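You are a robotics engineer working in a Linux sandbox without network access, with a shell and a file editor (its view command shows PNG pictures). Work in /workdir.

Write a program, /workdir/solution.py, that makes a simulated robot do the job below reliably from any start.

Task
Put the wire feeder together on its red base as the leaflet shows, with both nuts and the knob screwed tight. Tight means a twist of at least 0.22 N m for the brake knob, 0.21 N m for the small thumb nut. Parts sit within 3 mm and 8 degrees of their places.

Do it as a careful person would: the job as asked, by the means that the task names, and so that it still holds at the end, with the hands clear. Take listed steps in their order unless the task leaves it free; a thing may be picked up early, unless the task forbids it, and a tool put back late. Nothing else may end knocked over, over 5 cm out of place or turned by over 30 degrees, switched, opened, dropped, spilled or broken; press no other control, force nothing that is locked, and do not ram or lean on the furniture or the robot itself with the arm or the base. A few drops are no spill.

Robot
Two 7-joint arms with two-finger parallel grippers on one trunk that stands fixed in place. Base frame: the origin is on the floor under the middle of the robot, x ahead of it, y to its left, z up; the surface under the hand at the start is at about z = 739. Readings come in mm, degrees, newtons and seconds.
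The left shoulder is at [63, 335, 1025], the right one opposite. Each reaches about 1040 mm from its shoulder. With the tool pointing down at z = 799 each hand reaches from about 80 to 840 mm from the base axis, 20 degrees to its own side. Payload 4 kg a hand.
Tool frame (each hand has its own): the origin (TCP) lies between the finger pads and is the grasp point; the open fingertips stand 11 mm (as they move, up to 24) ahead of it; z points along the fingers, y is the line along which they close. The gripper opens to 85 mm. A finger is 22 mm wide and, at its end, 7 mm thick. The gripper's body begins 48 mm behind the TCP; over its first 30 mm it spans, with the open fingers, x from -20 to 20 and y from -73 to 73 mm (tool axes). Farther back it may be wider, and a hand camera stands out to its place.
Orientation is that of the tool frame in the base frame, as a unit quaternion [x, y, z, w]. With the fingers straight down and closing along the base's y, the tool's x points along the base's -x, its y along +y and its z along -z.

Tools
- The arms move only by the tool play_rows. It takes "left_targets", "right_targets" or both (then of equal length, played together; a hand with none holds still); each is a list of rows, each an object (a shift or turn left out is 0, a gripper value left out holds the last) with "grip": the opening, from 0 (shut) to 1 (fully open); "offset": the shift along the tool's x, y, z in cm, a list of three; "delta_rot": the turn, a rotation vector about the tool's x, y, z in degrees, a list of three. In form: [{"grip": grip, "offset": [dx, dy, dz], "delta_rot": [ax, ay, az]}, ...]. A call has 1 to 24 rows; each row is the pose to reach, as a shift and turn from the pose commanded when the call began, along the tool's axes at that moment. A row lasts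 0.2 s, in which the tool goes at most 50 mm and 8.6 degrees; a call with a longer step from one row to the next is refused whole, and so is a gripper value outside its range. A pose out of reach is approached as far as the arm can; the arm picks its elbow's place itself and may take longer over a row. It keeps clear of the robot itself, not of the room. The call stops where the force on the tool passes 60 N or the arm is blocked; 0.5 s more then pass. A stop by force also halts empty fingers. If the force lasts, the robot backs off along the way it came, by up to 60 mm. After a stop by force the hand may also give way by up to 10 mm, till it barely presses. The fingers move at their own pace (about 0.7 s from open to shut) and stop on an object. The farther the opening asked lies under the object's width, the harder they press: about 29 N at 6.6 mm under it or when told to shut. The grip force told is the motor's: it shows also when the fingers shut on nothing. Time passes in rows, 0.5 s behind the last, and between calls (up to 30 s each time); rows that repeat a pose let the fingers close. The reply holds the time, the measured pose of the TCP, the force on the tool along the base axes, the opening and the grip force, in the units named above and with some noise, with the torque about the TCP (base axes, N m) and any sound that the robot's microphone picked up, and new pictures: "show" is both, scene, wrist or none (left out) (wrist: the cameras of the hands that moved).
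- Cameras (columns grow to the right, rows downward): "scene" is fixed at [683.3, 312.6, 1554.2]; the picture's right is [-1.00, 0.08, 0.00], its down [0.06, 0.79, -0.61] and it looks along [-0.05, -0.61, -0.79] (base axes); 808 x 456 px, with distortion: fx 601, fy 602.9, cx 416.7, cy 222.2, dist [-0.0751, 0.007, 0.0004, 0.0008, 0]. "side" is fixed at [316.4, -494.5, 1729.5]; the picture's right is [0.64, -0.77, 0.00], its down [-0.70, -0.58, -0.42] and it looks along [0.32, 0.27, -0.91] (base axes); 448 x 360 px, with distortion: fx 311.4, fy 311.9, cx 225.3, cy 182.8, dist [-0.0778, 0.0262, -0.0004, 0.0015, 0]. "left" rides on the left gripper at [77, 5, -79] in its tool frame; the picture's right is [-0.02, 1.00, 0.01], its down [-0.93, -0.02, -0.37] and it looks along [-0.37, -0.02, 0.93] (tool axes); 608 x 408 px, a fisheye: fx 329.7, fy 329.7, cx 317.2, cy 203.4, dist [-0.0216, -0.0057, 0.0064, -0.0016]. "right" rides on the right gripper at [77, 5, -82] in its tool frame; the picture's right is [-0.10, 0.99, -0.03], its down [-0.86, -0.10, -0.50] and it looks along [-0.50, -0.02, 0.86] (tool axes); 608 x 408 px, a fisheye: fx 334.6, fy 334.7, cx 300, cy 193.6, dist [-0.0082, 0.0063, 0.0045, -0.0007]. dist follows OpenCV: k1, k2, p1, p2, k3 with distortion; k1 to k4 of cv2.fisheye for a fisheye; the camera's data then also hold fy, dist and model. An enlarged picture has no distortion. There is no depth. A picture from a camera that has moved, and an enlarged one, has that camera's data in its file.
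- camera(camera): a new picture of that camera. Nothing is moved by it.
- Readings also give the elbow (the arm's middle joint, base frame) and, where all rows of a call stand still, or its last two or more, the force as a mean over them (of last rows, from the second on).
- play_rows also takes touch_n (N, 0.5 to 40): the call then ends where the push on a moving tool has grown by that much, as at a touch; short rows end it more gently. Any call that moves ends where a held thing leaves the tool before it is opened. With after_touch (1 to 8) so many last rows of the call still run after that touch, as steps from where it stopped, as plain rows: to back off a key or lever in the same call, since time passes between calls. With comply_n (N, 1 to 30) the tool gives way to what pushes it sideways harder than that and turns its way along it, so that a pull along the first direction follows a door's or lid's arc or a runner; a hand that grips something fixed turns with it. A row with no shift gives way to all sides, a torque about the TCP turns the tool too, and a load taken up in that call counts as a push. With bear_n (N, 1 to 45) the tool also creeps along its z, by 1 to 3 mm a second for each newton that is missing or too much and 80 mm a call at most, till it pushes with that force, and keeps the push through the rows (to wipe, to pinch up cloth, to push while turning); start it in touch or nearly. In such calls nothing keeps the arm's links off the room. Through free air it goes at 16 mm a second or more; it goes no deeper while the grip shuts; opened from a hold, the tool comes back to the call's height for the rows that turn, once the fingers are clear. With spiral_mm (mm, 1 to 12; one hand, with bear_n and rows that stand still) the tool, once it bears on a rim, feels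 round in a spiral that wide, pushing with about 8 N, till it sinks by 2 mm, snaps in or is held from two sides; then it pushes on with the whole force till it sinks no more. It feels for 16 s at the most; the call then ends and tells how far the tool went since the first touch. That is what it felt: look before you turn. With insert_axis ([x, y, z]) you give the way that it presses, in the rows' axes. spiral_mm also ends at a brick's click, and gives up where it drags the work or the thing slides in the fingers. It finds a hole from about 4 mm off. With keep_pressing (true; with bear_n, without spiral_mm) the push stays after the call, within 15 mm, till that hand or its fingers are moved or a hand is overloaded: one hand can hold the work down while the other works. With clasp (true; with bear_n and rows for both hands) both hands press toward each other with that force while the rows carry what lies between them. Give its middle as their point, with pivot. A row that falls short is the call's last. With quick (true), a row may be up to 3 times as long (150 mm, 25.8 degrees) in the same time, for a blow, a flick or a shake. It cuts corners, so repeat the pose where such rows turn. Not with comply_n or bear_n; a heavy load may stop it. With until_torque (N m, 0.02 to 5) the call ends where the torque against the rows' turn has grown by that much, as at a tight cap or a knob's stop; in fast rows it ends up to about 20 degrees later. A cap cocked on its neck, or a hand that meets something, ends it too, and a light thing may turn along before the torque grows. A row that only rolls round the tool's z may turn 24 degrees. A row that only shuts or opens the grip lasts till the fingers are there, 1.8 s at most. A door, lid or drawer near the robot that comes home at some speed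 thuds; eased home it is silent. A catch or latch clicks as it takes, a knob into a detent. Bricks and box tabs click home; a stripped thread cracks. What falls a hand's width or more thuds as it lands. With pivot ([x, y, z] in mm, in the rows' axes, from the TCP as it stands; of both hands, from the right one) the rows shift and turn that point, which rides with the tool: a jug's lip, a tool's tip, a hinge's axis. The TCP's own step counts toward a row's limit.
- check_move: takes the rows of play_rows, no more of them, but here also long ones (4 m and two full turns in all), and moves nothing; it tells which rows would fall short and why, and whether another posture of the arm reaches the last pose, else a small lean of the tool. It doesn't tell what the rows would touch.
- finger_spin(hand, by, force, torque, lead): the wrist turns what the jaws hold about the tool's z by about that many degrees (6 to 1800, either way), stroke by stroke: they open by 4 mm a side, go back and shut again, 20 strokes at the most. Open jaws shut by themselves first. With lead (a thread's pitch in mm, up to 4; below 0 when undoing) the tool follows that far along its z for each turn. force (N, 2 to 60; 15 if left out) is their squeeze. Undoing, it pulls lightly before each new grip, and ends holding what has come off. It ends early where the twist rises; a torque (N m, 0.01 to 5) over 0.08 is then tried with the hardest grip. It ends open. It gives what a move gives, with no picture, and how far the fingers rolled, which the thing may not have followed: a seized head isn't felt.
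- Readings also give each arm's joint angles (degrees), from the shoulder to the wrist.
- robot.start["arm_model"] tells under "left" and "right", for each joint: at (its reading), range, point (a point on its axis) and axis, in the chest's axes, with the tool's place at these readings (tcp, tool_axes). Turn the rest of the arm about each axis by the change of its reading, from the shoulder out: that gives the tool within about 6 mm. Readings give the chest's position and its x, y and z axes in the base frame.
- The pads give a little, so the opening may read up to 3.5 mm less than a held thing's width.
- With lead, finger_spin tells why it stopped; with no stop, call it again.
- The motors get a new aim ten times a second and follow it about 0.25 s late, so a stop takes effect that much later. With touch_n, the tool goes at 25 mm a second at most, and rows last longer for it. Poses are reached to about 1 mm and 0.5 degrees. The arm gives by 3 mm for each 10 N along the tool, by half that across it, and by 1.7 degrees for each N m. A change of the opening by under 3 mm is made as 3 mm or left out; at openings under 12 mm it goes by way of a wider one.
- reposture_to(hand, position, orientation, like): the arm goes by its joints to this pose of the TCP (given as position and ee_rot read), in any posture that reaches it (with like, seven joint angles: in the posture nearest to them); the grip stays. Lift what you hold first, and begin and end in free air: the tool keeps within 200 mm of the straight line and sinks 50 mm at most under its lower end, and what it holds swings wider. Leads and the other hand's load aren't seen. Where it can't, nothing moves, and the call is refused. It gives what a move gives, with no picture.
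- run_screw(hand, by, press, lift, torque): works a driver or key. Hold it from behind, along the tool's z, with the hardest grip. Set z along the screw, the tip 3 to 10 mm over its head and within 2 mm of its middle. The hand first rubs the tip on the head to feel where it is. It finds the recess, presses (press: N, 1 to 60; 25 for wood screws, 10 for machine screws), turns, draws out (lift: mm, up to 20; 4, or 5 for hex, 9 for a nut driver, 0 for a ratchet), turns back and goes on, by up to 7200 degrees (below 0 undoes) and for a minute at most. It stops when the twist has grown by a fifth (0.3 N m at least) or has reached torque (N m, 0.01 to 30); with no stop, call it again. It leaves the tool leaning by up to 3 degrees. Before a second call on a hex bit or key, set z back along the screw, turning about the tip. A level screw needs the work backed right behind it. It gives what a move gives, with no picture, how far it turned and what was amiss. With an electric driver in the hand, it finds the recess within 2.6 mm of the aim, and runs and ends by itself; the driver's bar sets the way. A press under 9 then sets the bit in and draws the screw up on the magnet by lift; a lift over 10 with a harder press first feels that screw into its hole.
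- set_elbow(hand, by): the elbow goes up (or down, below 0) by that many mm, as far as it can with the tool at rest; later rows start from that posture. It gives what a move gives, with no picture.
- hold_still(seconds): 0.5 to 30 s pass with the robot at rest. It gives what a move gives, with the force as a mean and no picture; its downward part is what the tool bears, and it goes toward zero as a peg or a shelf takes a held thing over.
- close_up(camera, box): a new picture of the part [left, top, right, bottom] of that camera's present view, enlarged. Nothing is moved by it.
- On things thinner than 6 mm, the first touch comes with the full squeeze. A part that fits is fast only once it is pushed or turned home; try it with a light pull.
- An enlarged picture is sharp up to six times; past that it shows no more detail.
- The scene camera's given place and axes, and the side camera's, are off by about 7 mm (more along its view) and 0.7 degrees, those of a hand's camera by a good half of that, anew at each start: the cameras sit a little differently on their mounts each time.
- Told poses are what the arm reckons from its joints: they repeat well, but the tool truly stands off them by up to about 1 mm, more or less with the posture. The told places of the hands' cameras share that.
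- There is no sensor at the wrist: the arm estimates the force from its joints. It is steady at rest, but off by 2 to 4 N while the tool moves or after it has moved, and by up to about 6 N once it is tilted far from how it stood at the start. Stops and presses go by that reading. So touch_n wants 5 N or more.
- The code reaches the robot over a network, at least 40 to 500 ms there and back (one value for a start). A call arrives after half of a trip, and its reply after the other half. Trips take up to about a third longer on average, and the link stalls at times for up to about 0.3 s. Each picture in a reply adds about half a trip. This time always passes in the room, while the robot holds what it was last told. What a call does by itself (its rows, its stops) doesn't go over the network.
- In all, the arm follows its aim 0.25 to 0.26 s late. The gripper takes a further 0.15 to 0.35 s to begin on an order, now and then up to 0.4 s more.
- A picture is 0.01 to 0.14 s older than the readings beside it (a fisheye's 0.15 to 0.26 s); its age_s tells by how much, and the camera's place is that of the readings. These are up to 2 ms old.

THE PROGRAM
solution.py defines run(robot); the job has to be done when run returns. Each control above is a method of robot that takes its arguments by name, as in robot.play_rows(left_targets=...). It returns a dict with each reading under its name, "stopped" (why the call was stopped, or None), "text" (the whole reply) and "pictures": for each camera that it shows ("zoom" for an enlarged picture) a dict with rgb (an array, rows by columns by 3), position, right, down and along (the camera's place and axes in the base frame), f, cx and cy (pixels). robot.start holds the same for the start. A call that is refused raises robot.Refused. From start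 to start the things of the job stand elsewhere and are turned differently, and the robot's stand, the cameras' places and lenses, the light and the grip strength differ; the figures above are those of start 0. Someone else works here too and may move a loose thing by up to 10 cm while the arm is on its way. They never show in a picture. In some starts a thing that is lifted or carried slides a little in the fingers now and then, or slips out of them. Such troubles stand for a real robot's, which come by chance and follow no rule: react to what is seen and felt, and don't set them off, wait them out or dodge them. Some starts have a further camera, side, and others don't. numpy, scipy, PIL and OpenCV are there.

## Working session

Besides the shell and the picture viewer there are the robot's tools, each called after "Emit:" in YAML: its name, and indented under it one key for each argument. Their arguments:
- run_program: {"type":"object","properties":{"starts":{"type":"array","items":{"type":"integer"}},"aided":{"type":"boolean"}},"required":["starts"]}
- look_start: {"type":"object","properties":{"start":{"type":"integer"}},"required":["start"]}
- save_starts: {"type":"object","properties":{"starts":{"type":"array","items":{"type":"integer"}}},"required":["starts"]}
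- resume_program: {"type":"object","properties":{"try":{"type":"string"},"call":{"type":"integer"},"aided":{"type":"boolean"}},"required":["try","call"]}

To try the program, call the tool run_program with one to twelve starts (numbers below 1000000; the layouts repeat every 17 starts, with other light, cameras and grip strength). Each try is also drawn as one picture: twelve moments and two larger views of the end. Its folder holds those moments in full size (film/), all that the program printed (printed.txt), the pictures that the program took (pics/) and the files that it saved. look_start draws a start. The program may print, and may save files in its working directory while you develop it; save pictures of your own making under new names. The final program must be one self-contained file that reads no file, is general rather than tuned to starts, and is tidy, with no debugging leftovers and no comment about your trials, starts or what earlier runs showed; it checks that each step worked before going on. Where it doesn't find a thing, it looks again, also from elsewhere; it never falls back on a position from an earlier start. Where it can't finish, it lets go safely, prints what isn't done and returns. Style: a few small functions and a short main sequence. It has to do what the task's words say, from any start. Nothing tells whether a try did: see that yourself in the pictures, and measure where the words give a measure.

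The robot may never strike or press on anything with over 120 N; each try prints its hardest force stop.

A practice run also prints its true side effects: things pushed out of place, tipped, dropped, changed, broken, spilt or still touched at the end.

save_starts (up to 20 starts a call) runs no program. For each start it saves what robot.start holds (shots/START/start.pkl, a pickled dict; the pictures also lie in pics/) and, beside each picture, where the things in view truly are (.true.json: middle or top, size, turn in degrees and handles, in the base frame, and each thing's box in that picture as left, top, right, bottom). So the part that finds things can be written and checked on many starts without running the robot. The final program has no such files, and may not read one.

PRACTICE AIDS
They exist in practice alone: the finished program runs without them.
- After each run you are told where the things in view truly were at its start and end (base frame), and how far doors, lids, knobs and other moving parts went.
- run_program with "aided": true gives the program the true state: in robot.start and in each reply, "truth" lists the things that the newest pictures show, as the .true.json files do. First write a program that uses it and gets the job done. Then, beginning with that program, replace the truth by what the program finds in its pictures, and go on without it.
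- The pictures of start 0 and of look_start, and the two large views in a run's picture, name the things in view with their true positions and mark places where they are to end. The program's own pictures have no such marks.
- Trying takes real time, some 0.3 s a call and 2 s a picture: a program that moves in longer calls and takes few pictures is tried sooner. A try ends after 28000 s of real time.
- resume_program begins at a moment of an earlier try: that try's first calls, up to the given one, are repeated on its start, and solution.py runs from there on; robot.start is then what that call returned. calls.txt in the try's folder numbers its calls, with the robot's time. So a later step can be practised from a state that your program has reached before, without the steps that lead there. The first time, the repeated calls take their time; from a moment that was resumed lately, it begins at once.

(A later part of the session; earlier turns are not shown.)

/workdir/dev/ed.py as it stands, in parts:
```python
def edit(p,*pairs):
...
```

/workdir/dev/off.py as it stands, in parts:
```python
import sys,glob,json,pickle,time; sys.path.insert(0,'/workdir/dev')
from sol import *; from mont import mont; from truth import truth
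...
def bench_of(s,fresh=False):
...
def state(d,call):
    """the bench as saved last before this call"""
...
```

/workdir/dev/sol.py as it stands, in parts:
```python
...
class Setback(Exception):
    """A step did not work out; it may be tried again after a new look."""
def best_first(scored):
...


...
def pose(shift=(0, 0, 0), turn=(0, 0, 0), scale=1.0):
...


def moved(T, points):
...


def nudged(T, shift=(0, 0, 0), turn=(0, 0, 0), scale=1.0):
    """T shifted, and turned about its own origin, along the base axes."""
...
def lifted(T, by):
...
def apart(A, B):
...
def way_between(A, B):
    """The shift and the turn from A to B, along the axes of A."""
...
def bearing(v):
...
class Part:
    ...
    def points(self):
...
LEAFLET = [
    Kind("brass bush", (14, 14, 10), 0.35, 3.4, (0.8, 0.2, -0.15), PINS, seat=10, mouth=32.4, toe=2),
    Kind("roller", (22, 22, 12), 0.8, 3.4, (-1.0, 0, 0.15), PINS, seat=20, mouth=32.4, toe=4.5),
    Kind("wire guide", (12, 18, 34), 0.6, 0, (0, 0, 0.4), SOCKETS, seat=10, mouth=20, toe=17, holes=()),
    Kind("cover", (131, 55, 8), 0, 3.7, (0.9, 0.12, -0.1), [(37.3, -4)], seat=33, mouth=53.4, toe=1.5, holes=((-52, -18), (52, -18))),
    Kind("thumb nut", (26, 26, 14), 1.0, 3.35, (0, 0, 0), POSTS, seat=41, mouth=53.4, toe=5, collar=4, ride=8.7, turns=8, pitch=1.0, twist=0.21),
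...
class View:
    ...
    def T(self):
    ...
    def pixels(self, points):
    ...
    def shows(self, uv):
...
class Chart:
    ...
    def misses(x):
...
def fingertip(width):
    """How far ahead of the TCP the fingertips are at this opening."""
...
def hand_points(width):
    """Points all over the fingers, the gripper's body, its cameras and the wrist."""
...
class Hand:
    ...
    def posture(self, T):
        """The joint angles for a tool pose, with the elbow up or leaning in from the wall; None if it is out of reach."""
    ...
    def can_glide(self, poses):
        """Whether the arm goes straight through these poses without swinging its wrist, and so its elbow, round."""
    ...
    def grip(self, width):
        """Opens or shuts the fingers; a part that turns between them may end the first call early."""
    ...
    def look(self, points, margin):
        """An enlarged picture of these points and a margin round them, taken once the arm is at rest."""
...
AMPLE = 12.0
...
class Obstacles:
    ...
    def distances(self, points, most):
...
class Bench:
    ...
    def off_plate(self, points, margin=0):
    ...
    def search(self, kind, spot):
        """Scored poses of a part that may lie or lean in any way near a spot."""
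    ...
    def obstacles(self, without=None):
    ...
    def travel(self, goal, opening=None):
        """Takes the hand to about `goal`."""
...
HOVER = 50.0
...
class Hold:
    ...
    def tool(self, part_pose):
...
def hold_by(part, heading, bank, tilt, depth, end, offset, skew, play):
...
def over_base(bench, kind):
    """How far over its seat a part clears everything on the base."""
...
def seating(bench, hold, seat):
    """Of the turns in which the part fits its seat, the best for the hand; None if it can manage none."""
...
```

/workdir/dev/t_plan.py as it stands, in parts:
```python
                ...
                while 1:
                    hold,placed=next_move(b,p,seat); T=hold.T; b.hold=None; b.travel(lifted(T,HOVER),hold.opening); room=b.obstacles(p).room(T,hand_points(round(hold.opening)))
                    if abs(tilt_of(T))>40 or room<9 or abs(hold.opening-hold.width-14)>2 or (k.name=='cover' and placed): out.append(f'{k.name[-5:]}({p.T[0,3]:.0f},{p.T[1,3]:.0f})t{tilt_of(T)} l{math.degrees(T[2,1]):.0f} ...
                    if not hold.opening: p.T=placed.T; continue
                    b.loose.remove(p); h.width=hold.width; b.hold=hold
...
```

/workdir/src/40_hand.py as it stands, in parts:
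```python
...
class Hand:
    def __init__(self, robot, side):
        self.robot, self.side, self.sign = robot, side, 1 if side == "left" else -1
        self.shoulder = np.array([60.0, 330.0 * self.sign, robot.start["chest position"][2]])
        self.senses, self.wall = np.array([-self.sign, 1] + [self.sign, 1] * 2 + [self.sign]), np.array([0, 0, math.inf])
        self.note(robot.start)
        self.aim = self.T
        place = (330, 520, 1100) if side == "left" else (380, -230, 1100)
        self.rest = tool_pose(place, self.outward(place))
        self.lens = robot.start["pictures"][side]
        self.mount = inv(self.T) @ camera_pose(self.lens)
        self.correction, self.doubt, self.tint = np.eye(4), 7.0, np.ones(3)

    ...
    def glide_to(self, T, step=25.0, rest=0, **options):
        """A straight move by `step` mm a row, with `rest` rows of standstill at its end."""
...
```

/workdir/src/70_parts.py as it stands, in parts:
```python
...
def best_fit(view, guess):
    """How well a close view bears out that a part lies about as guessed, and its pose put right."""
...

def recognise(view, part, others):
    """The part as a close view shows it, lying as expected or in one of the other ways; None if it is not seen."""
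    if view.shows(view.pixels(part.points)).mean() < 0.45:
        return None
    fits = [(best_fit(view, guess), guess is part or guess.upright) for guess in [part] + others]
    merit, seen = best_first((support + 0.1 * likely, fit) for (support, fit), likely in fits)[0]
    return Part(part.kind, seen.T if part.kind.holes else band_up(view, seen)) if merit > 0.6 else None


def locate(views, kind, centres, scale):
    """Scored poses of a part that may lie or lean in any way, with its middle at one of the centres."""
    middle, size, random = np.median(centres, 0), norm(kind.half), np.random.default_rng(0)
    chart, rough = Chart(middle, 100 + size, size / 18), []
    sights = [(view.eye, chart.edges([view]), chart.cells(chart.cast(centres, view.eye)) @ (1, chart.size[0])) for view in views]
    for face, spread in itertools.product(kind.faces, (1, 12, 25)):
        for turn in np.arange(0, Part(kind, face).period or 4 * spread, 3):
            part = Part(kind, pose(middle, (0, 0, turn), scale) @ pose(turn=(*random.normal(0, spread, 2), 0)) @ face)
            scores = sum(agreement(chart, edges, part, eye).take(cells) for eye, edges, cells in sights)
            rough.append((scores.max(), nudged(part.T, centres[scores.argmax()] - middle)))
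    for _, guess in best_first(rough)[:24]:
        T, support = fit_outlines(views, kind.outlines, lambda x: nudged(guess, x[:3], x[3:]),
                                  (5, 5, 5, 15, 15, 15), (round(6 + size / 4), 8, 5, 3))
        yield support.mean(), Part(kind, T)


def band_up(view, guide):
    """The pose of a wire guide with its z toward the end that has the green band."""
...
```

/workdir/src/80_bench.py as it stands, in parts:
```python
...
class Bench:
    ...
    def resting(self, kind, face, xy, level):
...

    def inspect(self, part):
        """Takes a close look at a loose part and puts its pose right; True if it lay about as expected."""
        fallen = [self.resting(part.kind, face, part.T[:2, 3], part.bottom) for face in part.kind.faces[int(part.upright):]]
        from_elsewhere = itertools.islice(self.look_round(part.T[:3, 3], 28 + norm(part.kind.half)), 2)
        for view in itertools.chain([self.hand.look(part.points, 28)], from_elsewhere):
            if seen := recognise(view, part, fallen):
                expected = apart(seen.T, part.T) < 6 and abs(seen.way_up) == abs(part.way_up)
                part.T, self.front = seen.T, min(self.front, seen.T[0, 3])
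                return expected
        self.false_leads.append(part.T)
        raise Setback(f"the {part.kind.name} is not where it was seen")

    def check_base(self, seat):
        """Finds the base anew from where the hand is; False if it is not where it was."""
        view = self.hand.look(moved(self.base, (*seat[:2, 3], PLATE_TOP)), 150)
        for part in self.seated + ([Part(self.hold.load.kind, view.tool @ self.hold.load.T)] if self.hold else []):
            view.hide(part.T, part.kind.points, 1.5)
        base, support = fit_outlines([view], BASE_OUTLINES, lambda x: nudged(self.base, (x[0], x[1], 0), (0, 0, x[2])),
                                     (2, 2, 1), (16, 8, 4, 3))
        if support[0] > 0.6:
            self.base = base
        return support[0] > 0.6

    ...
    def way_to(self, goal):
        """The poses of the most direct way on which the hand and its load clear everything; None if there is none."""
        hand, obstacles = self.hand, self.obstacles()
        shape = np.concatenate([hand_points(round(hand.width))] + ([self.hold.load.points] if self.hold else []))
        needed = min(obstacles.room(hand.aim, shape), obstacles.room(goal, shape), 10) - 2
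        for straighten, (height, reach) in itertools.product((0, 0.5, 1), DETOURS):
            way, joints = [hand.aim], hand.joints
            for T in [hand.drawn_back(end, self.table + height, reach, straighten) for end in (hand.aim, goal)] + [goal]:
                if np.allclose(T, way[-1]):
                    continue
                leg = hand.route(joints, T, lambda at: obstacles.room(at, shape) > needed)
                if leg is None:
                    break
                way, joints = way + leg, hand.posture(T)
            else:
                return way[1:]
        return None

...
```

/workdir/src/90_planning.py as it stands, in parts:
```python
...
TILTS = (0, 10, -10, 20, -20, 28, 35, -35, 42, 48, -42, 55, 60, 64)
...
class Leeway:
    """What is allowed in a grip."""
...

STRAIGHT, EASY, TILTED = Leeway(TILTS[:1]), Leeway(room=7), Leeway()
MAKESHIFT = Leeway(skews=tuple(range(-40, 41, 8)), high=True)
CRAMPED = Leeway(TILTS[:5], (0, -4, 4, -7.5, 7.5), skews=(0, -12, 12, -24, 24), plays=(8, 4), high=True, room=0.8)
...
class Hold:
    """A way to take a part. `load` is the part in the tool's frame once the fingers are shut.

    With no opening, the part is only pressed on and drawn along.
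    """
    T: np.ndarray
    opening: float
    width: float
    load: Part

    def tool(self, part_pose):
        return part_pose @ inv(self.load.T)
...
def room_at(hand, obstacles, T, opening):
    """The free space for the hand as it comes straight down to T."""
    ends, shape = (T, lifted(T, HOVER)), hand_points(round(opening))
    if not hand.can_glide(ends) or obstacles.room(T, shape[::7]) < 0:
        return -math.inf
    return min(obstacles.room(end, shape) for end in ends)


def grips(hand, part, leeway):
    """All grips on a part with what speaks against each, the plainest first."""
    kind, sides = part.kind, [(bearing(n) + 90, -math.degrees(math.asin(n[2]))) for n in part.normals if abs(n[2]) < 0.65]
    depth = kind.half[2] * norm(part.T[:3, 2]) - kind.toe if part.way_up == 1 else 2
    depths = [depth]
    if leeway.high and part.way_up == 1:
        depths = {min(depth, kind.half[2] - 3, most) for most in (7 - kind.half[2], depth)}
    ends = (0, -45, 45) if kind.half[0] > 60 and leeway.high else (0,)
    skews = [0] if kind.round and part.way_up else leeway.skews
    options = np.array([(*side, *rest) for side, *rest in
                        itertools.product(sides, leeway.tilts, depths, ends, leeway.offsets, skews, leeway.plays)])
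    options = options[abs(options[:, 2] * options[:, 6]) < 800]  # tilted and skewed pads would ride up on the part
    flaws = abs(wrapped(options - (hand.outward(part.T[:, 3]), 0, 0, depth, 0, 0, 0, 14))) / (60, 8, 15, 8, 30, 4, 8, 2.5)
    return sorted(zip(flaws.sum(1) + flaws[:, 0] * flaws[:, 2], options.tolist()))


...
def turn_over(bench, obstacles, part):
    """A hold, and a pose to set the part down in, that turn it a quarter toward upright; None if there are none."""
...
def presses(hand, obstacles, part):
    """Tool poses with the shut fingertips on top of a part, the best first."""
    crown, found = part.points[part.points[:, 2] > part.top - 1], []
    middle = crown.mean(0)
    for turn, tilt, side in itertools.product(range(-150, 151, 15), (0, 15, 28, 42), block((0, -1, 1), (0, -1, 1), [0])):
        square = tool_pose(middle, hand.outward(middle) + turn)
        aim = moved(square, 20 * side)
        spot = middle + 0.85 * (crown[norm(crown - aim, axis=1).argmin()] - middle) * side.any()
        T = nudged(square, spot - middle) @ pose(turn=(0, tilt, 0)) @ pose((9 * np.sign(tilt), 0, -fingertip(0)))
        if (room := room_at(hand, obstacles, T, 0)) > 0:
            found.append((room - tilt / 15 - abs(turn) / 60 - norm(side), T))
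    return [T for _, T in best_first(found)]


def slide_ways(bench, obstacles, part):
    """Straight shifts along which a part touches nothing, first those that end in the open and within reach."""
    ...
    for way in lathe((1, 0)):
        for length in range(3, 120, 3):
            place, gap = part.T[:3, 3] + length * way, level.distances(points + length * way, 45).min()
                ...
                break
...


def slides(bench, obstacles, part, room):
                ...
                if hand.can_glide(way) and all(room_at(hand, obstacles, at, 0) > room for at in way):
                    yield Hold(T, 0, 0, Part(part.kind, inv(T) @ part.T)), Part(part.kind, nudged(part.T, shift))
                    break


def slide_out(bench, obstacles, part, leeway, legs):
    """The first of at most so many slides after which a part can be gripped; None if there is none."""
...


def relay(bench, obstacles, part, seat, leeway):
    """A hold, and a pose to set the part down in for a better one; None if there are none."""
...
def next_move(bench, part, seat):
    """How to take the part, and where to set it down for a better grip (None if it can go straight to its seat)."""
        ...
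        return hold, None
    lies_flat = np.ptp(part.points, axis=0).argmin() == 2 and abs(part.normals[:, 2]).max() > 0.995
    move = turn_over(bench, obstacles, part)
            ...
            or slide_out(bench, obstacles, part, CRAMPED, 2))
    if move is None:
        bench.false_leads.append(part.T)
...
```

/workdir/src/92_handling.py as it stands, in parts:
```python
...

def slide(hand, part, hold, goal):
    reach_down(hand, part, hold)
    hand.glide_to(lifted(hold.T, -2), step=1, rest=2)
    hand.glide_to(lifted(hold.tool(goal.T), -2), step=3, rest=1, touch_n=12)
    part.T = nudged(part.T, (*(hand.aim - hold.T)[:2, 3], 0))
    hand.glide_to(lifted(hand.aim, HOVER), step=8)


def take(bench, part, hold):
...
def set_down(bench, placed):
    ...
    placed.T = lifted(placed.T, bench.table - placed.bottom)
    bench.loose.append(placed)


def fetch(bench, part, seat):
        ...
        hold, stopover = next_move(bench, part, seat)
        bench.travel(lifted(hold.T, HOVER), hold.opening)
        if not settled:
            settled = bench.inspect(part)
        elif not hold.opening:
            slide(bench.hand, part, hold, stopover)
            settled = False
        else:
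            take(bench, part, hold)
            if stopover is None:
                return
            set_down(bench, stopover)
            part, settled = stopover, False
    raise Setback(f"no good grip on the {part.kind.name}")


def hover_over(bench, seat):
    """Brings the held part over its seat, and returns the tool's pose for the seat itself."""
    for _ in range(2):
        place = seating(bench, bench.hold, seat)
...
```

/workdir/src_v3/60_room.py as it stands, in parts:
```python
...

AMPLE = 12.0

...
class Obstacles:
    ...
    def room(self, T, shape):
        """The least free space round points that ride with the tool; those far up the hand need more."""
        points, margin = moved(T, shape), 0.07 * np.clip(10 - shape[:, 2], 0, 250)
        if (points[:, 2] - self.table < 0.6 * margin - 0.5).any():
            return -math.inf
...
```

```bash
cd /workdir; python dev/lg.py '041_start75' | cut -c1-170 | head -20; grep -n "COVER" -A8 runs/041_start54/log.txt | head -20 | cut -c1-200; grep -A6 "c331 z82 SLIDE" runs/041_start65/log.txt | cut -c1-200;  python dev/t_ov.py 3 0.7 041s65:60,82,83,84,132 041s54:86
```

```text
== 041_start75
  BUSH c92 z24 stop: reposture_to stopped: the held thing left the tool [653.6 -130. 842.8] [-2.1 2. -1.6] w 0.0
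  BUSH c92 z24 SETBACK the arm was stopped: stopped: the held thing left the tool [0.49] [0.38 0.61]
  BUSH c137 z38 hunt brass bush strangers 0.09(218,-356) 0.08(248,-39) 0.08(194,-168) 0.08(224,-159)
  BUSH c152 z43 search [699. -159.] 5 views: 0.91 [651. -145.] up 10.2 lean 3
  BUSH c156 z44 SLIDE [-12. 20.78] tilt 0
  BUSH c165 z45 SLIDE [-9.18 22.17] tilt 0
  BUSH c173 z46 inspect [635.96 -111.6] moved [2.78 -5.67] up 1 sup [0.9 0.87] False
  BUSH c176 z47 SLIDE [-3.11 11.59] tilt 0
  BUSH c183 z48 SLIDE [3.11 -11.59] tilt 0
  BUSH c285 z67 stop: row 8: TOUCH [701.4 -127.8 799.] [-4.1 0.1 1.1] w 14.4
  ROLLER c301 z70 SETBACK the fingers did not get hold of the roller [0.31 0.78] [0.47 0.14]
  ROLLER c470 z108 base d [-0.22 0.03] -0.07 sup [0.68 0.27 0.68 0.97 0.93 0.82] True
  ROLLER c478 z110 base d [0.25 -0.52] -0.04 sup [0.66 0.23 0.74 0.96 0.97 0.93] True
  GUIDE c501 z116 height 1.56 sup [0.31] True
  GUIDE c526 z119 base d [0. 0.] 0.0 sup [0.59 0.59 0.73 0.88 0.97] False
  GUIDE c572 z134 base d [-0.37 1.09] -0.15 sup [0.61 0.59 0.7 0.92 0.97] True
  GUIDE c574 z135 load d [0. -0.02 1.96] [-0. -0. -0.] sup [0.99] w -0.1 None
  COVER c586 z138 inspect [752.53 -363.98] moved [-0.72 0.62] up 1 sup [0.45 0.9 0.38] True
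  COVER c586 z138 take tilt 48 bank 0 open 8.0 q [3. 56. 7. 104. 2. -27. -9.]
247:c415 z85 COVER (37.3, -4)
248-c419 z86 inspect [784.42 -45.97] moved [2.79 -0.14] up 1 sup [0.65 0.82] True
249-c419 z86 take tilt 28 bank 0 open 24.1 q [15. 79. -0. 26. -28. 68. 78.]
250-c420 z86 .glide reach_down off [-0.04 0.28 -0.49] rot [-0.14 -0.02 0.33] F [-2.3, 1.9, 0.1] q3 -0.8
251-c421 z86 .glide reach_down off [0.36 -0.12 -0.76] rot [-0.12 0. 0.24] F [-3.3, 2.7, 0.7] q3 -0.9
252-c424 z86 .glide let_go off [0.05 -0.3 0.64] rot [-0.23 -0.06 0.12] F [-1.7, 1.9, -0.1] q3 -0.9
253-c424 z86 SETBACK the fingers did not get hold of the cover [0.65 0.82] [0.65 0.02]
254-c425 z86 .glide level_to off [-0.06 -0.15 0.] rot [-0.23 -0.06 0.12] F [-2.7, 1.2, -1.6] q3 -0.7
255-c469 z100 survey base [572.17 -40.63 732.95] -7.73 1.0788 parts cover(786,-39) nut(600,240) nut(747,-168) ring(666,-150) spool(741,312) ring(765,-220) knob(803,328)
256:c469 z100 COVER (37.3, -4)
257-c473 z101 inspect [788.37 -40.75] moved [2.37 -1.47] up 1 sup [0.75 0.58 0.97] True
258-c475 z101 take tilt 28 bank 0 open 24.1 q [15. 81. -0. 21. -28. 70. 77.]
259-c476 z101 .glide reach_down off [-0.1 0.57 -0.39] rot [0.03 -0.12 -0.07] F [-1.5, 2.0, 2.5] q3 -3.4
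260-c477 z101 .glide reach_down off [-0.2 0.17 -0.16] rot [0.03 -0.12 -0.07] F [0.2, 1.1, 0.7] q3 -3.5
261-c478 z101 stop: play_rows stopped in row 1 (right hand): the held thing left the tool [775.8 4.3 769.] [0.1 0.2 -1.3] w 0.0
262-c481 z101 .glide let_go off [-0.1 0.2 0.] rot [-0. -0. -0.] F [-1.5, 2.5, -0.1] q3 -3.5
263-c481 z101 SETBACK the fingers did not get hold of the cover [0.75 0.58 0.97] [0.77 0.02 0.02]
264-c482 z101 .glide level_to off [-0.65 0.35 -0.2] rot [-0. -0. -0.] F [0.7, 2.5, -1.6] q3 -3.4
--
266:c526 z115 COVER (37.3, -4)
c331 z82 SLIDE [-92.73 24.85] tilt 28
c332 z82 .glide reach_down off [-0.43 0.16 -0.75] rot [-0.04 0.15 0.02] F [1.4, -0.3, 1.2] q3 15.5
c333 z82 .glide reach_down off [0.57 -0.04 0.98] rot [-0.02 0.01 0.04] F [1.0, -1.8, 2.8] q3 15.0
c334 z82 .glide slide off [0.57 -0.04 2.98] rot [-0.02 0.01 0.04] F [-0.3, -1.5, 5.2] q3 15.0
c336 z82 .glide glide_to off [0.3 -0.09 -0.02] rot [-0.04 0.15 0.02] F [0.7, -2.6, 0.5] q3 7.1
c336 z82 .glide slide off [0.3 -0.09 -0.02] rot [-0.04 0.15 0.02] F [0.7, -2.6, 0.5] q3 7.1
c337 z82 .glide slide off [-0.01 -0.19 0.06] rot [-0.04 0.15 0.02] F [1.8, -1.2, 1.1] q3 9.1
```

View /workdir/view/a.png

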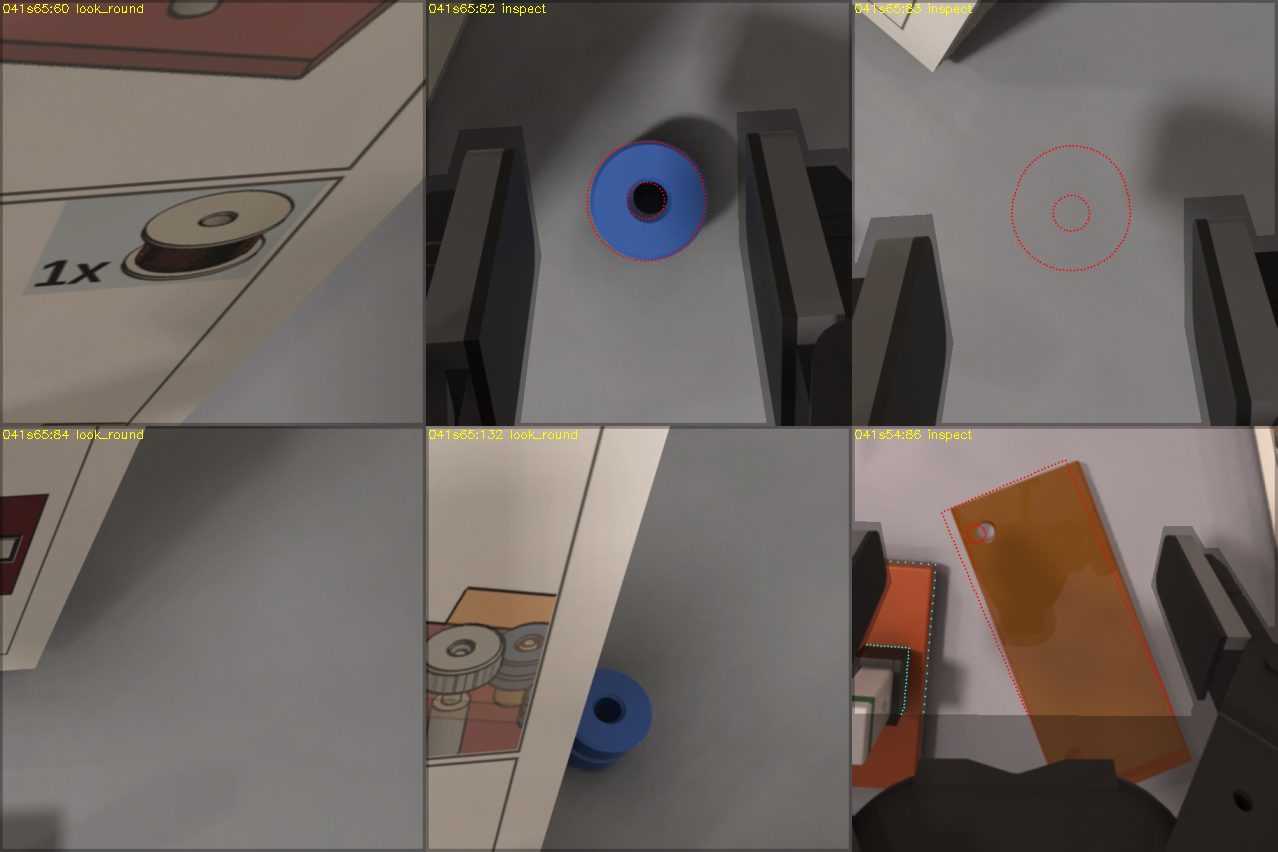

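```bash
cd /workdir && cat > /tmp/t.py <<'E'
import sys; sys.path.insert(0,'/workdir/dev')
from off import *
for d,c in (('runs/041_start65',245),('runs/040_start48',240)):
  b=state(d,c); p=min(b.loose,key=lambda q:norm(q.T[:2,3]-(881,-475))); ob=b.obstacles(p); h=b.hand; print(p.T[:3,3],b.walls[0])
  for hd in range(-15,46,8):
    row=[]
    for t in (20,28,35,42,48,55,60,64):
        H=hold_by(p,hd,0,t,1.7,0,0,0,8); S=hand_points(round(H.opening))
        if h.posture(H.T) is None or h.posture(lifted(H.T,50)) is None: row.append('-'); continue
        r=[ob.distances(moved(T,S),30)-0.07*np.clip(10-S[:,2],0,250) for T in (H.T,lifted(H.T,50))]; k=int(r[1].min()<r[0].min())
        row.append(f"{r[k].min():.0f}{'gh'[k]}{'' if h.can_glide((H.T,lifted(H.T,50))) else '!'}{S[r[k].argmin()].round().astype(int).tolist()}".replace(' ',''))
    print(hd,*row)
E
python /tmp/t.py
```

```text
[ 880.   -473.    742.37] [  0.13   0.99 509.  ]
-15 -9g[57,-47,-133] -7g[76,-47,-133] -5g[12,-40,-82] -5g[14,-66,-76] -4g![14,-50,-68] -4g[4,-40,-65] -4g[-14,-35,-60] -4g[14,-42,-60]
-7 -9g[57,-47,-133] -5g[5,-57,-76] -5g[14,-52,-76] -4g[-14,-59,-53] -4g![14,-55,-60] -3g[-7,-59,-53] -3g[-14,-46,-53] -4g[0,-59,-53]
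1 - -5g[14,-52,-76] -4g[0,-61,-60] -4g[-7,-59,-53] -4g[0,-59,-53] -3g[7,-59,-53] -3g[14,-59,-53] -3g[-14,-59,-53]
9 - -5g[7,-61,-60] -4g[14,-61,-60] -2g[14,-59,-53] 0g![14,-56,-45] 1g[7,-56,-45] 2g[-13,50,-340] -2g[-13,50,-340]
17 - -4g[14,-61,-60] 0g[14,-59,-53] -8g[-13,50,-340] -19g[-13,50,-340] -30g[-13,50,-340] -37g[-13,50,-340] -42g[-13,50,-340]
25 - 1g[-26,45,-340] -18g[-26,45,-340] -36g[-26,45,-340] -50g[-26,45,-340] -64g[-13,50,-340] -73g[-13,50,-340] -79g[-13,50,-340]
33 - - -40g[-26,45,-340] -61g[-26,45,-340] -78g![-26,45,-340] -94g[-26,45,-340] -104g[-26,45,-340] -112g[-13,50,-340]
41 - - - -83g[-37,37,-340] -101g[-26,45,-340] -121g[-26,45,-340] -132g[-26,45,-340] -140g[-26,45,-340]
[ 880.  -475.   742.5] [  0.14   0.99 507.  ]
-15 -10g[66,-47,-150] -6g[76,-47,-133] -5g[20,-40,-82] -5g[12,-40,-73] -5g![20,-40,-73] -4g[4,-40,-65] -4g[14,-48,-60] -5g[14,-48,-60]
-7 -9g[57,-47,-133] -5g[7,-44,-76] -5g[14,-57,-76] -4g[0,-61,-60] -4g![14,-50,-68] -3g[-14,-59,-53] -4g[-14,-53,-53] -4g[-14,-53,-53]
1 - -5g[14,-52,-76] -4g[7,-61,-60] -4g[14,-55,-60] -3g![0,-59,-53] -3g[-7,-59,-53] -3g[0,-59,-53] -3g[-14,-59,-53]
9 - -3g[0,-61,-60] -4g[7,-61,-60] -1g[14,-61,-60] 0g![-7,-56,-45] 0g[0,-56,-45] 0g[-13,50,-340] -3g[-13,50,-340]
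17 - -3g[14,-61,-60] 0g[14,-59,-53] -9g[-13,50,-340] -20g[-13,50,-340] -31g[-13,50,-340] -38g[-13,50,-340] -43g[-13,50,-340]
25 - 0g[-26,45,-340] -19g[-26,45,-340] -37g[-26,45,-340] -50g[-26,45,-340] -65g[-13,50,-340] -74g[-13,50,-340] -80g[-13,50,-340]
33 - - -40g[-26,45,-340] -62g[-26,45,-340] -78g![-26,45,-340] -95g[-26,45,-340] -105g[-26,45,-340] -113g[-13,50,-340]
41 - - - -83g[-37,37,-340] -102g[-37,37,-340] -121g[-26,45,-340] -133g[-26,45,-340] -141g[-26,45,-340]
```

```bash
cd /workdir && cat > /tmp/e.py <<'E'
import sys; sys.path.insert(0,'/workdir/dev')
from ed import edit
edit('src/70_parts.py',(('def recognise(','def locate('),''))
edit('src/80_bench.py',(('    def inspect(self','    def check_base'),'''    def inspect(self, part):
        """Takes a close look at a loose part and puts its pose right; True if it lay about as expected."""
        kind, view = part.kind, self.hand.look(part.points, 28)
        guesses = [part] + [self.resting(kind, face, part.T[:2, 3], part.bottom) for face in kind.faces[int(part.upright):]]
        fits = [(best_fit(view, guess), guess is part or guess.upright) for guess in guesses]
        merit, seen = best_first((support + 0.1 * likely, fit) for (support, fit), likely in fits)[0]
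        if merit < 0.6 or view.shows(view.pixels(seen.points)).mean() < 0.3:
            self.false_leads.append(part.T)
            raise Setback(f"the {kind.name} is not where it was seen")
        expected = apart(seen.T, part.T) < 6 and abs(seen.way_up) == abs(part.way_up)
        part.T = seen.T if kind.holes else band_up(view, seen)
        self.front = min(self.front, part.T[0, 3])
        return expected

'''))
edit('src/90_planning.py',
('''STRAIGHT, EASY, TILTED = Leeway(TILTS[:1]), Leeway(room=7), Leeway()
MAKESHIFT = Leeway(skews=tuple(range(-40, 41, 8)), high=True)''','''STRAIGHT, TILTED = Leeway(TILTS[:1]), Leeway()
MAKESHIFT = Leeway(skews=tuple(range(-40, 41, 8)), high=True, room=1.5)'''),
('With no opening, the part','With no width, the part'),
('''    options = options[abs(options[:, 2] * options[:, 6]) < 800]  # tilted and skewed pads would ride up on the part
''','''    rides_up = (options[:, 6] != 0) & (22 * abs(np.sin(np.radians(options[:, 2]))) > part.top - part.bottom - 4)
    options = options[~rides_up]
'''),
('''        spot = middle + 0.85 * (crown[norm(crown - aim, axis=1).argmin()] - middle) * side.any()
        T = nudged(square, spot - middle) @ pose(turn=(0, tilt, 0)) @ pose((9 * np.sign(tilt), 0, -fingertip(0)))
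''','''        aside = (0.45 if tilt else 0.85) * (crown[norm(crown - aim, axis=1).argmin()] - middle) * side.any()
        T = nudged(square, aside) @ pose(turn=(0, tilt, 0)) @ pose((11 * np.sign(tilt), 0, -fingertip(0)))
'''),
('range(3, 120, 3)','range(3, 183, 3)'),
('yield Hold(T, 0, 0,','yield Hold(T, 30, 0,'),
(('    lies_flat = ','    if move is None'),'''    broad = part.upright and part.kind.half[0] > 17
    move = (turn_over(bench, obstacles, part) or relay(bench, obstacles, part, seat, TILTED)
            or broad and slide_out(bench, obstacles, part, TILTED) or relay(bench, obstacles, part, seat, MAKESHIFT)
            or relay(bench, obstacles, part, seat, CRAMPED) or slide_out(bench, obstacles, part, CRAMPED))
'''),('part, leeway, legs):','part, leeway, legs=2):'))
edit('src/92_handling.py',('elif not hold.opening:','elif not hold.width:'),('''def slide(hand, part, hold, goal):
''','''def slide(hand, part, hold, goal):
    hand.grip(0)
'''))
edit('dev/t_plan.py',("if not hold.opening else","if not hold.width else"),("if not hold.opening: p.T","if not hold.width: p.T"),("hand_points(round(hold.opening)))","hand_points(round(hold.opening*(hold.width>0))))"))
E
python /tmp/e.py && dev/build.sh dev/dbg.py && cat > /tmp/t.py <<'E'
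import sys; sys.path.insert(0,'/workdir/dev')
from off import *
rng=np.random.default_rng(0)
for d,c,at in (('runs/041_start65',245,(881,-475)),('runs/040_start48',240,(881,-475)),('runs/041_start54',416,(784,-45)),('runs/040_start37',470,(784,-45)))[int(sys.argv[1])::2]:
 for j in range(3):
  b=state(d,c); p=min(b.loose,key=lambda q:norm(q.T[:2,3]-at)); k=p.kind; p.T=nudged(p.T,(*rng.normal(0,1.5*(j>0),2),0)); out=[]; t=time.time()
  seat=pose((*k.places[-1],k.seat+k.half[2]))
  try:
    for _ in range(5):
      H,g=next_move(b,p,seat); out.append(f"t{math.degrees(math.asin(H.T[2,0])):.0f} h{bearing(H.T[:,0]):.0f} r{room_at(b.hand,b.obstacles(p),H.T,H.opening*(H.width>0)):.1f} "+(f"grip p{H.opening-H.width:.0f}" if H.width else f"DRAG{(g.T-p.T)[:2,3].round()}"))
      if H.width: break
      p.T=g.T
  except Setback as e: out.append('FAIL')
  print(d[-2:],round(time.time()-t),' | '.join(out))
E
python /tmp/t.py 0 & python /tmp/t.py 1; wait; grep -B7 -A3 "c301 z70 SETBACK" runs/041_start75/log.txt | cut -c1-210
```

```text
65 5 FAIL
65 4 FAIL
65 3 FAIL
54 20 t15 h21 r12.0 DRAG[-64. 155.] | t15 h34 r12.0 DRAG[-167.   22.] | t0 h110 r12.0 grip p14
54 20 t15 h21 r12.0 DRAG[-64. 155.] | t15 h34 r12.0 DRAG[-167.   22.] | t0 h110 r12.0 grip p14
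54 22 t15 h22 r12.0 DRAG[-64. 155.] | t15 h34 r12.0 DRAG[-167.   22.] | t0 h110 r12.0 grip p14
48 4 FAIL
48 4 FAIL
48 5 FAIL
37 22 t28 h21 r12.0 DRAG[-40. 151.] | t28 h32 r12.0 DRAG[-178.   23.] | t0 h106 r12.0 grip p14
37 22 t28 h21 r12.0 DRAG[-43. 162.] | t28 h33 r12.0 DRAG[-156.    0.] | t0 h106 r12.0 grip p14
37 22 t28 h21 r12.0 DRAG[-40. 151.] | t28 h33 r12.0 DRAG[-178.   23.] | t0 h106 r12.0 grip p14
c292 z69 height -0.64 sup [0.29 0.72] True
c292 z69 ROLLER (-2.7, 11.5)
c296 z70 inspect [464.96 -128.72] moved [-0.04 0.28] up 1 sup [0.95 0.98] True
c296 z70 take tilt 0 bank 0 open 14.0 q [26. 41. 0. 105. 0. 34. 3.]
c297 z70 .glide reach_down off [0.44 -0.28 -0.42] rot [0.06 -0.22 0.26] F [-0.4, -0.6, -2.4] q3 -0.6
c298 z70 .glide reach_down off [-0.36 -0.38 -0.08] rot [-0.08 -0.14 -0.24] F [-2.0, -1.2, -0.9] q3 -0.4
c301 z70 .glide let_go off [0.26 -0.01 0.12] rot [-0.05 -0.25 -0.21] F [-0.5, -0.2, -1.3] q3 -0.6
c301 z70 SETBACK the fingers did not get hold of the roller [0.31 0.78] [0.47 0.14]
c302 z70 .glide level_to off [0.36 0.19 -0.1] rot [-0.05 -0.25 -0.21] F [-1.0, 0.8, -3.4] q3 -0.8
c346 z84 survey base [665.38 -56.43 740.58] -71.89 1.0279 parts roller(738,239) roller(892,-355) roller(518,-257) roller(526,211) roller(473,-39) guide(551,-11) guide(689,207) cover(753,-365) nut(471,-255) nut(
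c346 z84 ROLLER (-2.7, 11.5)
```

```bash
cd /workdir && python dev/t_ov.py 2 0.9 041s75:119,108; grep -h "base d" runs/0[234]*/log.txt | python -c "
import sys,re,numpy as np
S=[[float(x) for x in re.search(r'sup \[([^\]]*)',l)[1].split()] for l in sys.stdin if 'sup [' in l and l.strip().endswith(('True','False'))]
print(len(S),np.percentile([s[0] for s in S],(0,0.2,1,5,50)),np.percentile([np.mean(s) for s in S],(0,0.2,1,5,50)))"
```

```text
1120 [0.59   0.64   0.6819 0.77   0.93  ] [0.432    0.441712 0.48838  0.5319   0.711   ]
```

View /workdir/view/a.png

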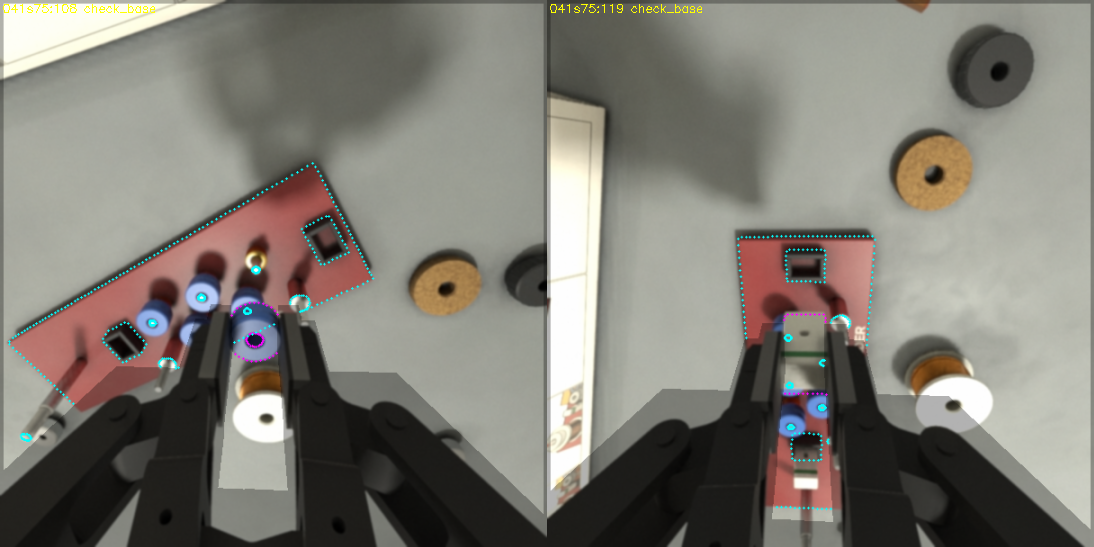

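```bash
cd /workdir && cat > /tmp/e.py <<'E'
import sys; sys.path.insert(0,'/workdir/dev')
from ed import edit
edit('src/60_room.py',('0.07 * np.clip(10 - shape[:, 2], 0, 250)','0.04 * np.clip(10 - shape[:, 2], 0, 250)'),('< 0.6 * margin - 0.5','< margin - 0.5'),('AMPLE = 12.0','AMPLE = 13.0'))
edit('src/80_bench.py',('''        if support[0] > 0.6:
            self.base = base
        return support[0] > 0.6''','''        if support[0] > 0.45:
            self.base = base
        return support[0] > 0.45'''),
('needed = min(obstacles.room(hand.aim, shape), obstacles.room(goal, shape), 10) - 2','''least = min(obstacles.room(hand.aim, shape), obstacles.room(goal, shape))
        needed = least - np.clip(least / 2, 0.5, 2)'''))
edit('src/90_planning.py',('(0.45 if tilt else 0.85)','(0.55 if tilt else 0.85)'),('high=True, room=1.5)','high=True, room=1.2)'))
E
python /tmp/e.py && dev/build.sh dev/dbg.py && sed -i 's/)\[int(sys.argv\[1\])::2\]/)[int(sys.argv[1]):2:2]/; s/range(3)/range(7)/' /tmp/t.py && (python /tmp/t.py 0 & python /tmp/t.py 1; wait)
```

```text
65 1 t42 h15 r4.6 grip p8
65 1 t42 h15 r4.4 grip p8
65 1 t42 h15 r3.9 grip p8
65 1 t42 h15 r2.8 grip p8
65 1 t42 h15 r3.7 grip p14
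65 1 t42 h15 r4.3 grip p8
65 1 t42 h15 r3.2 grip p14
48 1 t42 h15 r3.9 grip p8
48 1 t42 h15 r3.5 grip p8
48 1 t42 h15 r3.7 grip p8
48 2 t42 h15 r1.3 grip p14
48 1 t42 h15 r3.6 grip p14
48 1 t42 h15 r4.1 grip p8
48 1 t42 h15 r3.4 grip p14
```

```bash
cd /workdir && cat > /tmp/t.py <<'E'
import sys; sys.path.insert(0,'/workdir/dev')
from off import *
im=np.full((520,760,3),255,np.uint8); G={}
px=lambda x:(int(300-0.55*x[1]),int(640-0.55*x[0]))
for s in range(17):
    b=bench_of(s); w=b.walls; R=w[::-1,:2]*[[-1],[1]]
    loc=lambda P:np.c_[1250-(P[:,:2]@w[1,:2]+w[1,2]),P[:,:2]@w[0,:2]+w[0,2]-700]
    o=b.others[b.others[:,2]<b.table+25]
    for x in o[::6]: cv2.circle(im,px(x),0,(170,170,170),-1)
    for p in b.loose:
        ob=b.obstacles(p); gap=ob.distances(p.points,60).min(); d=norm(p.T[:2,3]-b.hand.shoulder[:2]); G.setdefault(p.kind.name,[]).append((gap,d,w[0]@(*p.T[:2,3],1),apart(p.T,b.base)))
        cv2.circle(im,px(p.T[:,3]),3,(0,0,255) if p.kind.name=='cover' else (0,150,0) if p.kind.name=='wire guide' else (200,100,0),-1)
    cv2.line(im,px(moved(b.base,(-137,0,0))),px(moved(b.base,(137,0,0))),(0,0,0),1)
cv2.circle(im,px((60,-330)),int(724*.55),(0,0,0),1); cv2.circle(im,px((60,-330)),int(1000*.55),(0,0,0),1)
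for k,v in G.items(): v=np.array(v); print(k,'gap',np.sort(v[:,0])[:4].round(),'dist',np.sort(v[:,1])[-4:].round(),'wall',np.sort(v[:,2])[:3].round(),'base',v[:,3].max().round())
cv2.imwrite('view/a.png',im)
E
python /tmp/t.py
```

```text
pressure ring gap [15. 18. 19. 19.] dist [726. 753. 830. 865.] wall [105. 113. 120.] base 416.0
spool gap [19. 19. 21. 23.] dist [861. 922. 930. 937.] wall [335. 340. 465.] base 392.0
wire guide gap [15. 15. 15. 21.] dist [821. 828. 876. 970.] wall [224. 289. 300.] base 499.0
thumb nut gap [15. 16. 21. 21.] dist [785. 787. 792. 795.] wall [51. 51. 58.] base 393.0
roller gap [15. 17. 17. 17.] dist [876. 876. 888. 911.] wall [63. 65. 70.] base 411.0
brake knob gap [18. 19. 19. 22.] dist [749. 785. 792. 995.] wall [131. 177. 179.] base 437.0
brass bush gap [16. 17. 17. 17.] dist [857. 874. 887. 922.] wall [42. 52. 63.] base 449.0
cork ring gap [15. 16. 18. 18.] dist [777. 852. 885. 902.] wall [ 68.  96. 118.] base 445.0
cover gap [12. 15. 21. 23.] dist [719. 726. 776. 778.] wall [ 64.  72. 199.] base 319.0
```

View /workdir/view/a.png

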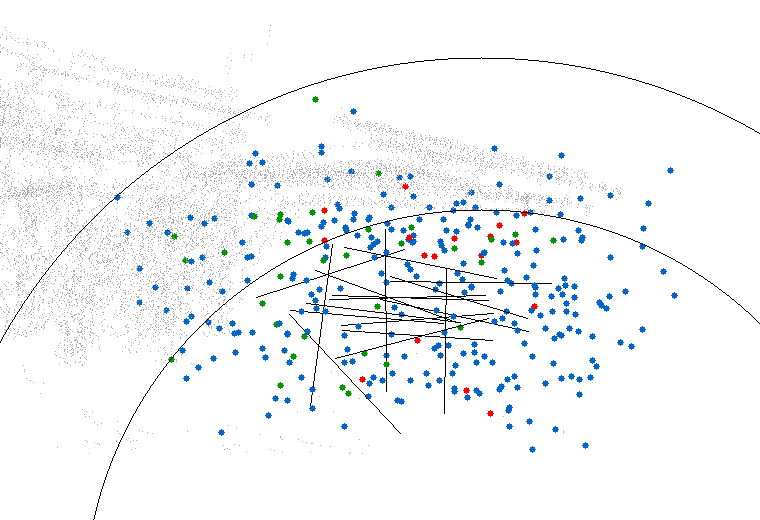

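```bash
cd /workdir && cat > dev/t_rand.py <<'E'
# random layouts with the statistics of the real ones: t_rand.py first last step
import sys; sys.path.insert(0,'/workdir/dev')
from off import *
cv2.setNumThreads(1)
def tilt_of(T): return round(math.degrees(math.asin(T[2,0])))
OFF={}
def frame(b): return np.array([-b.walls[1,:2],b.walls[0,:2]])
for s in range(17):
    b=bench_of(s)
    for p in b.loose: OFF.setdefault(p.kind.name if not p.kind.round else 'r',[]).append(frame(b)@(p.T-b.base)[:2,3])
def layout(n):
    rng=np.random.default_rng(n); b=bench_of(n%17); b.loose=[]; d=np.r_[rng.normal(0,12,2),0]
    b.base=nudged(b.base,d); b.others=b.others+d; b.walls=b.walls-np.c_[np.zeros((2,2)),b.walls[:,:2]@d[:2]]; b.hand.wall=b.walls[0]
    for k in sorted(LEAFLET,key=lambda k:-k.half[0]):
        for _ in k.places:
            ob=b.obstacles(); flat=Obstacles(ob.tree.data*(1,1,0),ob.walls,0); O=OFF[k.name if not k.round else 'r']
            while 1:
                xy=b.base[:2,3]+frame(b).T@O[rng.integers(len(O))]+rng.normal(0,25,2)
                p=b.resting(k,pose(turn=(0,0,rng.uniform(0,360))),xy,b.table)
                if xy[0]>350 and b.off_plate(p.T[:3,3]) and flat.distances(p.points*(1,1,0),40).min()>16 and (p.points[:,:2]@b.walls[0,:2]+b.walls[0,2]).min()>32: break
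            b.loose.append(p)
    return b
def play(b):
    h=b.hand; out=[]
    def sw(T): h.aim=h.T=T; h.joints=h.posture(T)
    h.swing_to=sw; h.grip=lambda w:setattr(h,'width',w); sw(h.rest)
    for k in LEAFLET:
        for place in k.places:
            seat=pose((*place,k.seat+k.half[2])); p=min([p for p in b.loose if p.kind is k],key=lambda p:norm(p.T[:2,3]-h.shoulder[:2]))
            at=lambda:f'{k.name[-5:]}({p.T[0,3]:.0f},{p.T[1,3]:.0f})'
            try:
                for i in range(7):
                    b.front=min(b.front,p.T[0,3]); b.hold=None
                    hold,placed=next_move(b,p,seat); T=hold.T; b.travel(lifted(T,HOVER),hold.opening); room=room_at(h,b.obstacles(p),T,hold.opening*(hold.width>0))
                    if not hold.width: out.append(f'{at()}D{apart(p.T,placed.T):.0f}'); p.T=placed.T; sw(lifted(hold.tool(p.T),50)); continue
                    if room<2.5: out.append(f'{at()}t{tilt_of(T)}r{room:.1f}')
                    b.loose.remove(p); h.width=hold.width; b.hold=hold
                    if not placed: break
                    b.travel(lifted(hold.tool(placed.T),HOVER)); p=placed; b.loose.append(p)
                else: raise Setback('endless')
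                st=seating(b,hold,seat); b.travel(lifted(hold.tool(b.base@st),over_base(b,k)))
            except Setback as e:
                out.append(f'FAIL {at()}d{norm(p.T[:2,3]-h.shoulder[:2]):.0f} {str(e)[4:20]}')
                if p in b.loose: b.loose.remove(p)
            b.fitted.append(Part(k,seat))
    return out
if __name__=='__main__':
    for n in (range(*map(int,sys.argv[2:])) if sys.argv[1]=='r' else map(int,sys.argv[1:])):
        t=time.process_time(); out=play(layout(n)); print(n,f'{time.process_time()-t:.0f}s',' | '.join(out),flush=True)
E
export OMP_NUM_THREADS=1 OPENBLAS_NUM_THREADS=1; (timeout 570 python dev/t_rand.py r 0 68 2 > /tmp/r0.txt 2>&1 & timeout 570 python dev/t_rand.py r 1 68 2 > /tmp/r1.txt 2>&1; wait); cat /tmp/r[01].txt | wc -l; cat /tmp/r[01].txt | sort -n | awk 'NF>2' | cut -c1-220
```

```text
62
2 29s FAIL b nut(1046,36)d1052 hand cannot get 
5 14s FAIL guide(1003,157)d1061 hand cannot get 
19 22s FAIL  bush(1038,-57)d1015 hand cannot get 
21 16s FAIL guide(1028,115)d1066 hand cannot get 
24 16s FAIL  bush(975,287)d1104 hand cannot get 
32 21s FAIL b nut(921,-506)d879 hand cannot get 
39 23s FAIL  bush(895,-472)d847 hand cannot get 
41 18s FAIL oller(895,243)d1012 hand cannot get 
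58 24s  bush(993,-314)t64r1.3 | FAIL  knob(885,274)d1023 hand cannot get 
60 15s  bush(961,-395)t42r1.5
61 16s FAIL  bush(915,192)d1002 hand cannot get 
```

```bash
cd /workdir && cat > /tmp/e.py <<'E'
import sys; sys.path.insert(0,'/workdir/dev')
from ed import edit
edit('src/40_hand.py',('''        self.aim = self.T
        place''','''        self.aim, self.misses = self.T, []
        place'''))
edit('src/90_planning.py',('''comes straight down to T."""''','''comes straight down to T; it counts as scant where that has failed before."""'''),
('''    return min(obstacles.room(end, shape) for end in ends)
''','''    missed = any(apart(T, miss) < 15 and norm(way_between(T, miss)[1]) < 35 for miss in hand.misses)
    return min(3 if missed else AMPLE, *(obstacles.room(end, shape) for end in ends))
'''))
edit('src/92_handling.py',(('        bench.travel(lifted(hold.T, HOVER), hold.opening)','    raise Setback(f"no good grip'),'''        try:
            bench.travel(lifted(hold.T, HOVER), hold.opening)
            if not settled:
                settled = bench.inspect(part)
                continue
            if hold.width:
                take(bench, part, hold)
            else:
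                slide(bench.hand, part, hold, stopover)
        except Setback:
            bench.hand.misses.append(hold.T)
            raise
        if stopover is None:
            return
        if bench.hold:
            part = set_down(bench, stopover)
        settled = False
'''),('''    bench.loose.append(placed)
''','''    bench.loose.append(placed)
    return placed
'''),
('''    part.T = nudged(part.T, (*(hand.aim - hold.T)[:2, 3], 0))
    hand.glide_to(lifted(hand.aim, HOVER), step=8)
''','''    part.T = nudged(part.T, (*(hand.aim - hold.T)[:2, 3], 0))
    hand.glide_to(lifted(hand.aim, HOVER), step=8)
    hand.misses.append(hold.T)
'''))
E
python /tmp/e.py; sed -n '/^def fetch/,/^def hover_over/p' src/92_handling.py; python - <<'E'
import glob,re,numpy as np
S={}
for f in glob.glob('/workdir/runs/0[234]*/log.txt'):
    if int(f.split('/')[3][:3])<24: continue
    for l in open(f):
        m=re.match(r'c\d+ z\d+ ([A-Z ]+) \(',l)
        if m: k=m[1]
        if 'load d' in l and 'sup [' in l: S.setdefault(k,[]).append((round(np.mean([float(x) for x in re.search(r'sup \[([^\]]*)',l)[1].split()]),2),f.split('/')[3].replace('_start','s')+':'+l.split()[1][1:]))
        if 'lies badly' in l: print(f.split('/')[3],l.strip()[:150])
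for k,v in S.items(): print(k,len(v),*[f'{a} {b}' for a,b in sorted(v)[:4]],sep=' | ')
E
```

```text
def fetch(bench, part, seat):
    """Gets the part into the hand so that it can go on its seat, by way of the table if need be."""
    settled = False
    for _ in range(14):
        hold, stopover = next_move(bench, part, seat)
        try:
            bench.travel(lifted(hold.T, HOVER), hold.opening)
            if not settled:
                settled = bench.inspect(part)
                continue
            if hold.width:
                take(bench, part, hold)
            else:
                slide(bench.hand, part, hold, stopover)
        except Setback:
            bench.hand.misses.append(hold.T)
            raise
        if stopover is None:
            return
        if bench.hold:
            part = set_down(bench, stopover)
        settled = False
    raise Setback(f"no good grip on the {part.kind.name}")


def hover_over(bench, seat):
036_start58 c422 z95 SETBACK the wire guide lies badly in the fingers [0.72 0.54 0.73 0.88 0.93] [0.56]
BRASS BUSH | 130 | 0.81 041s65:36 | 0.85 040s37:59 | 0.89 041s65:41 | 0.9 032s26:59
ROLLER | 122 | 0.69 040s37:86 | 0.74 036s58:52 | 0.74 040s48:51 | 0.76 041s65:51
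WIRE GUIDE | 47 | 0.6 032s26:229 | 0.6 036s58:89 | 0.61 026s43:81 | 0.61 036s58:112
COVER | 21 | 0.81 026s32:97 | 0.84 041s54:121 | 0.86 032s26:270 | 0.88 032s25:196
THUMB NUT | 37 | 0.77 025s28:215 | 0.8 025s26:156 | 0.8 026s33:96 | 0.8 036s58:128
CORK RING | 13 | 0.8 036s58:133 | 0.97 031s41:116 | 0.98 026s32:131 | 0.98 026s43:104
SPOOL | 13 | 0.8 036s58:138 | 0.86 041s54:143 | 0.88 040s47:121 | 0.94 026s32:136
PRESSURE RING | 13 | 0.68 036s58:144 | 0.84 041s75:167 | 0.86 031s35:112 | 0.86 040s61:144
BRAKE KNOB | 14 | 0.72 036s58:149 | 0.8 041s54:154 | 0.9 027s43:3 | 0.94 026s45:187
```

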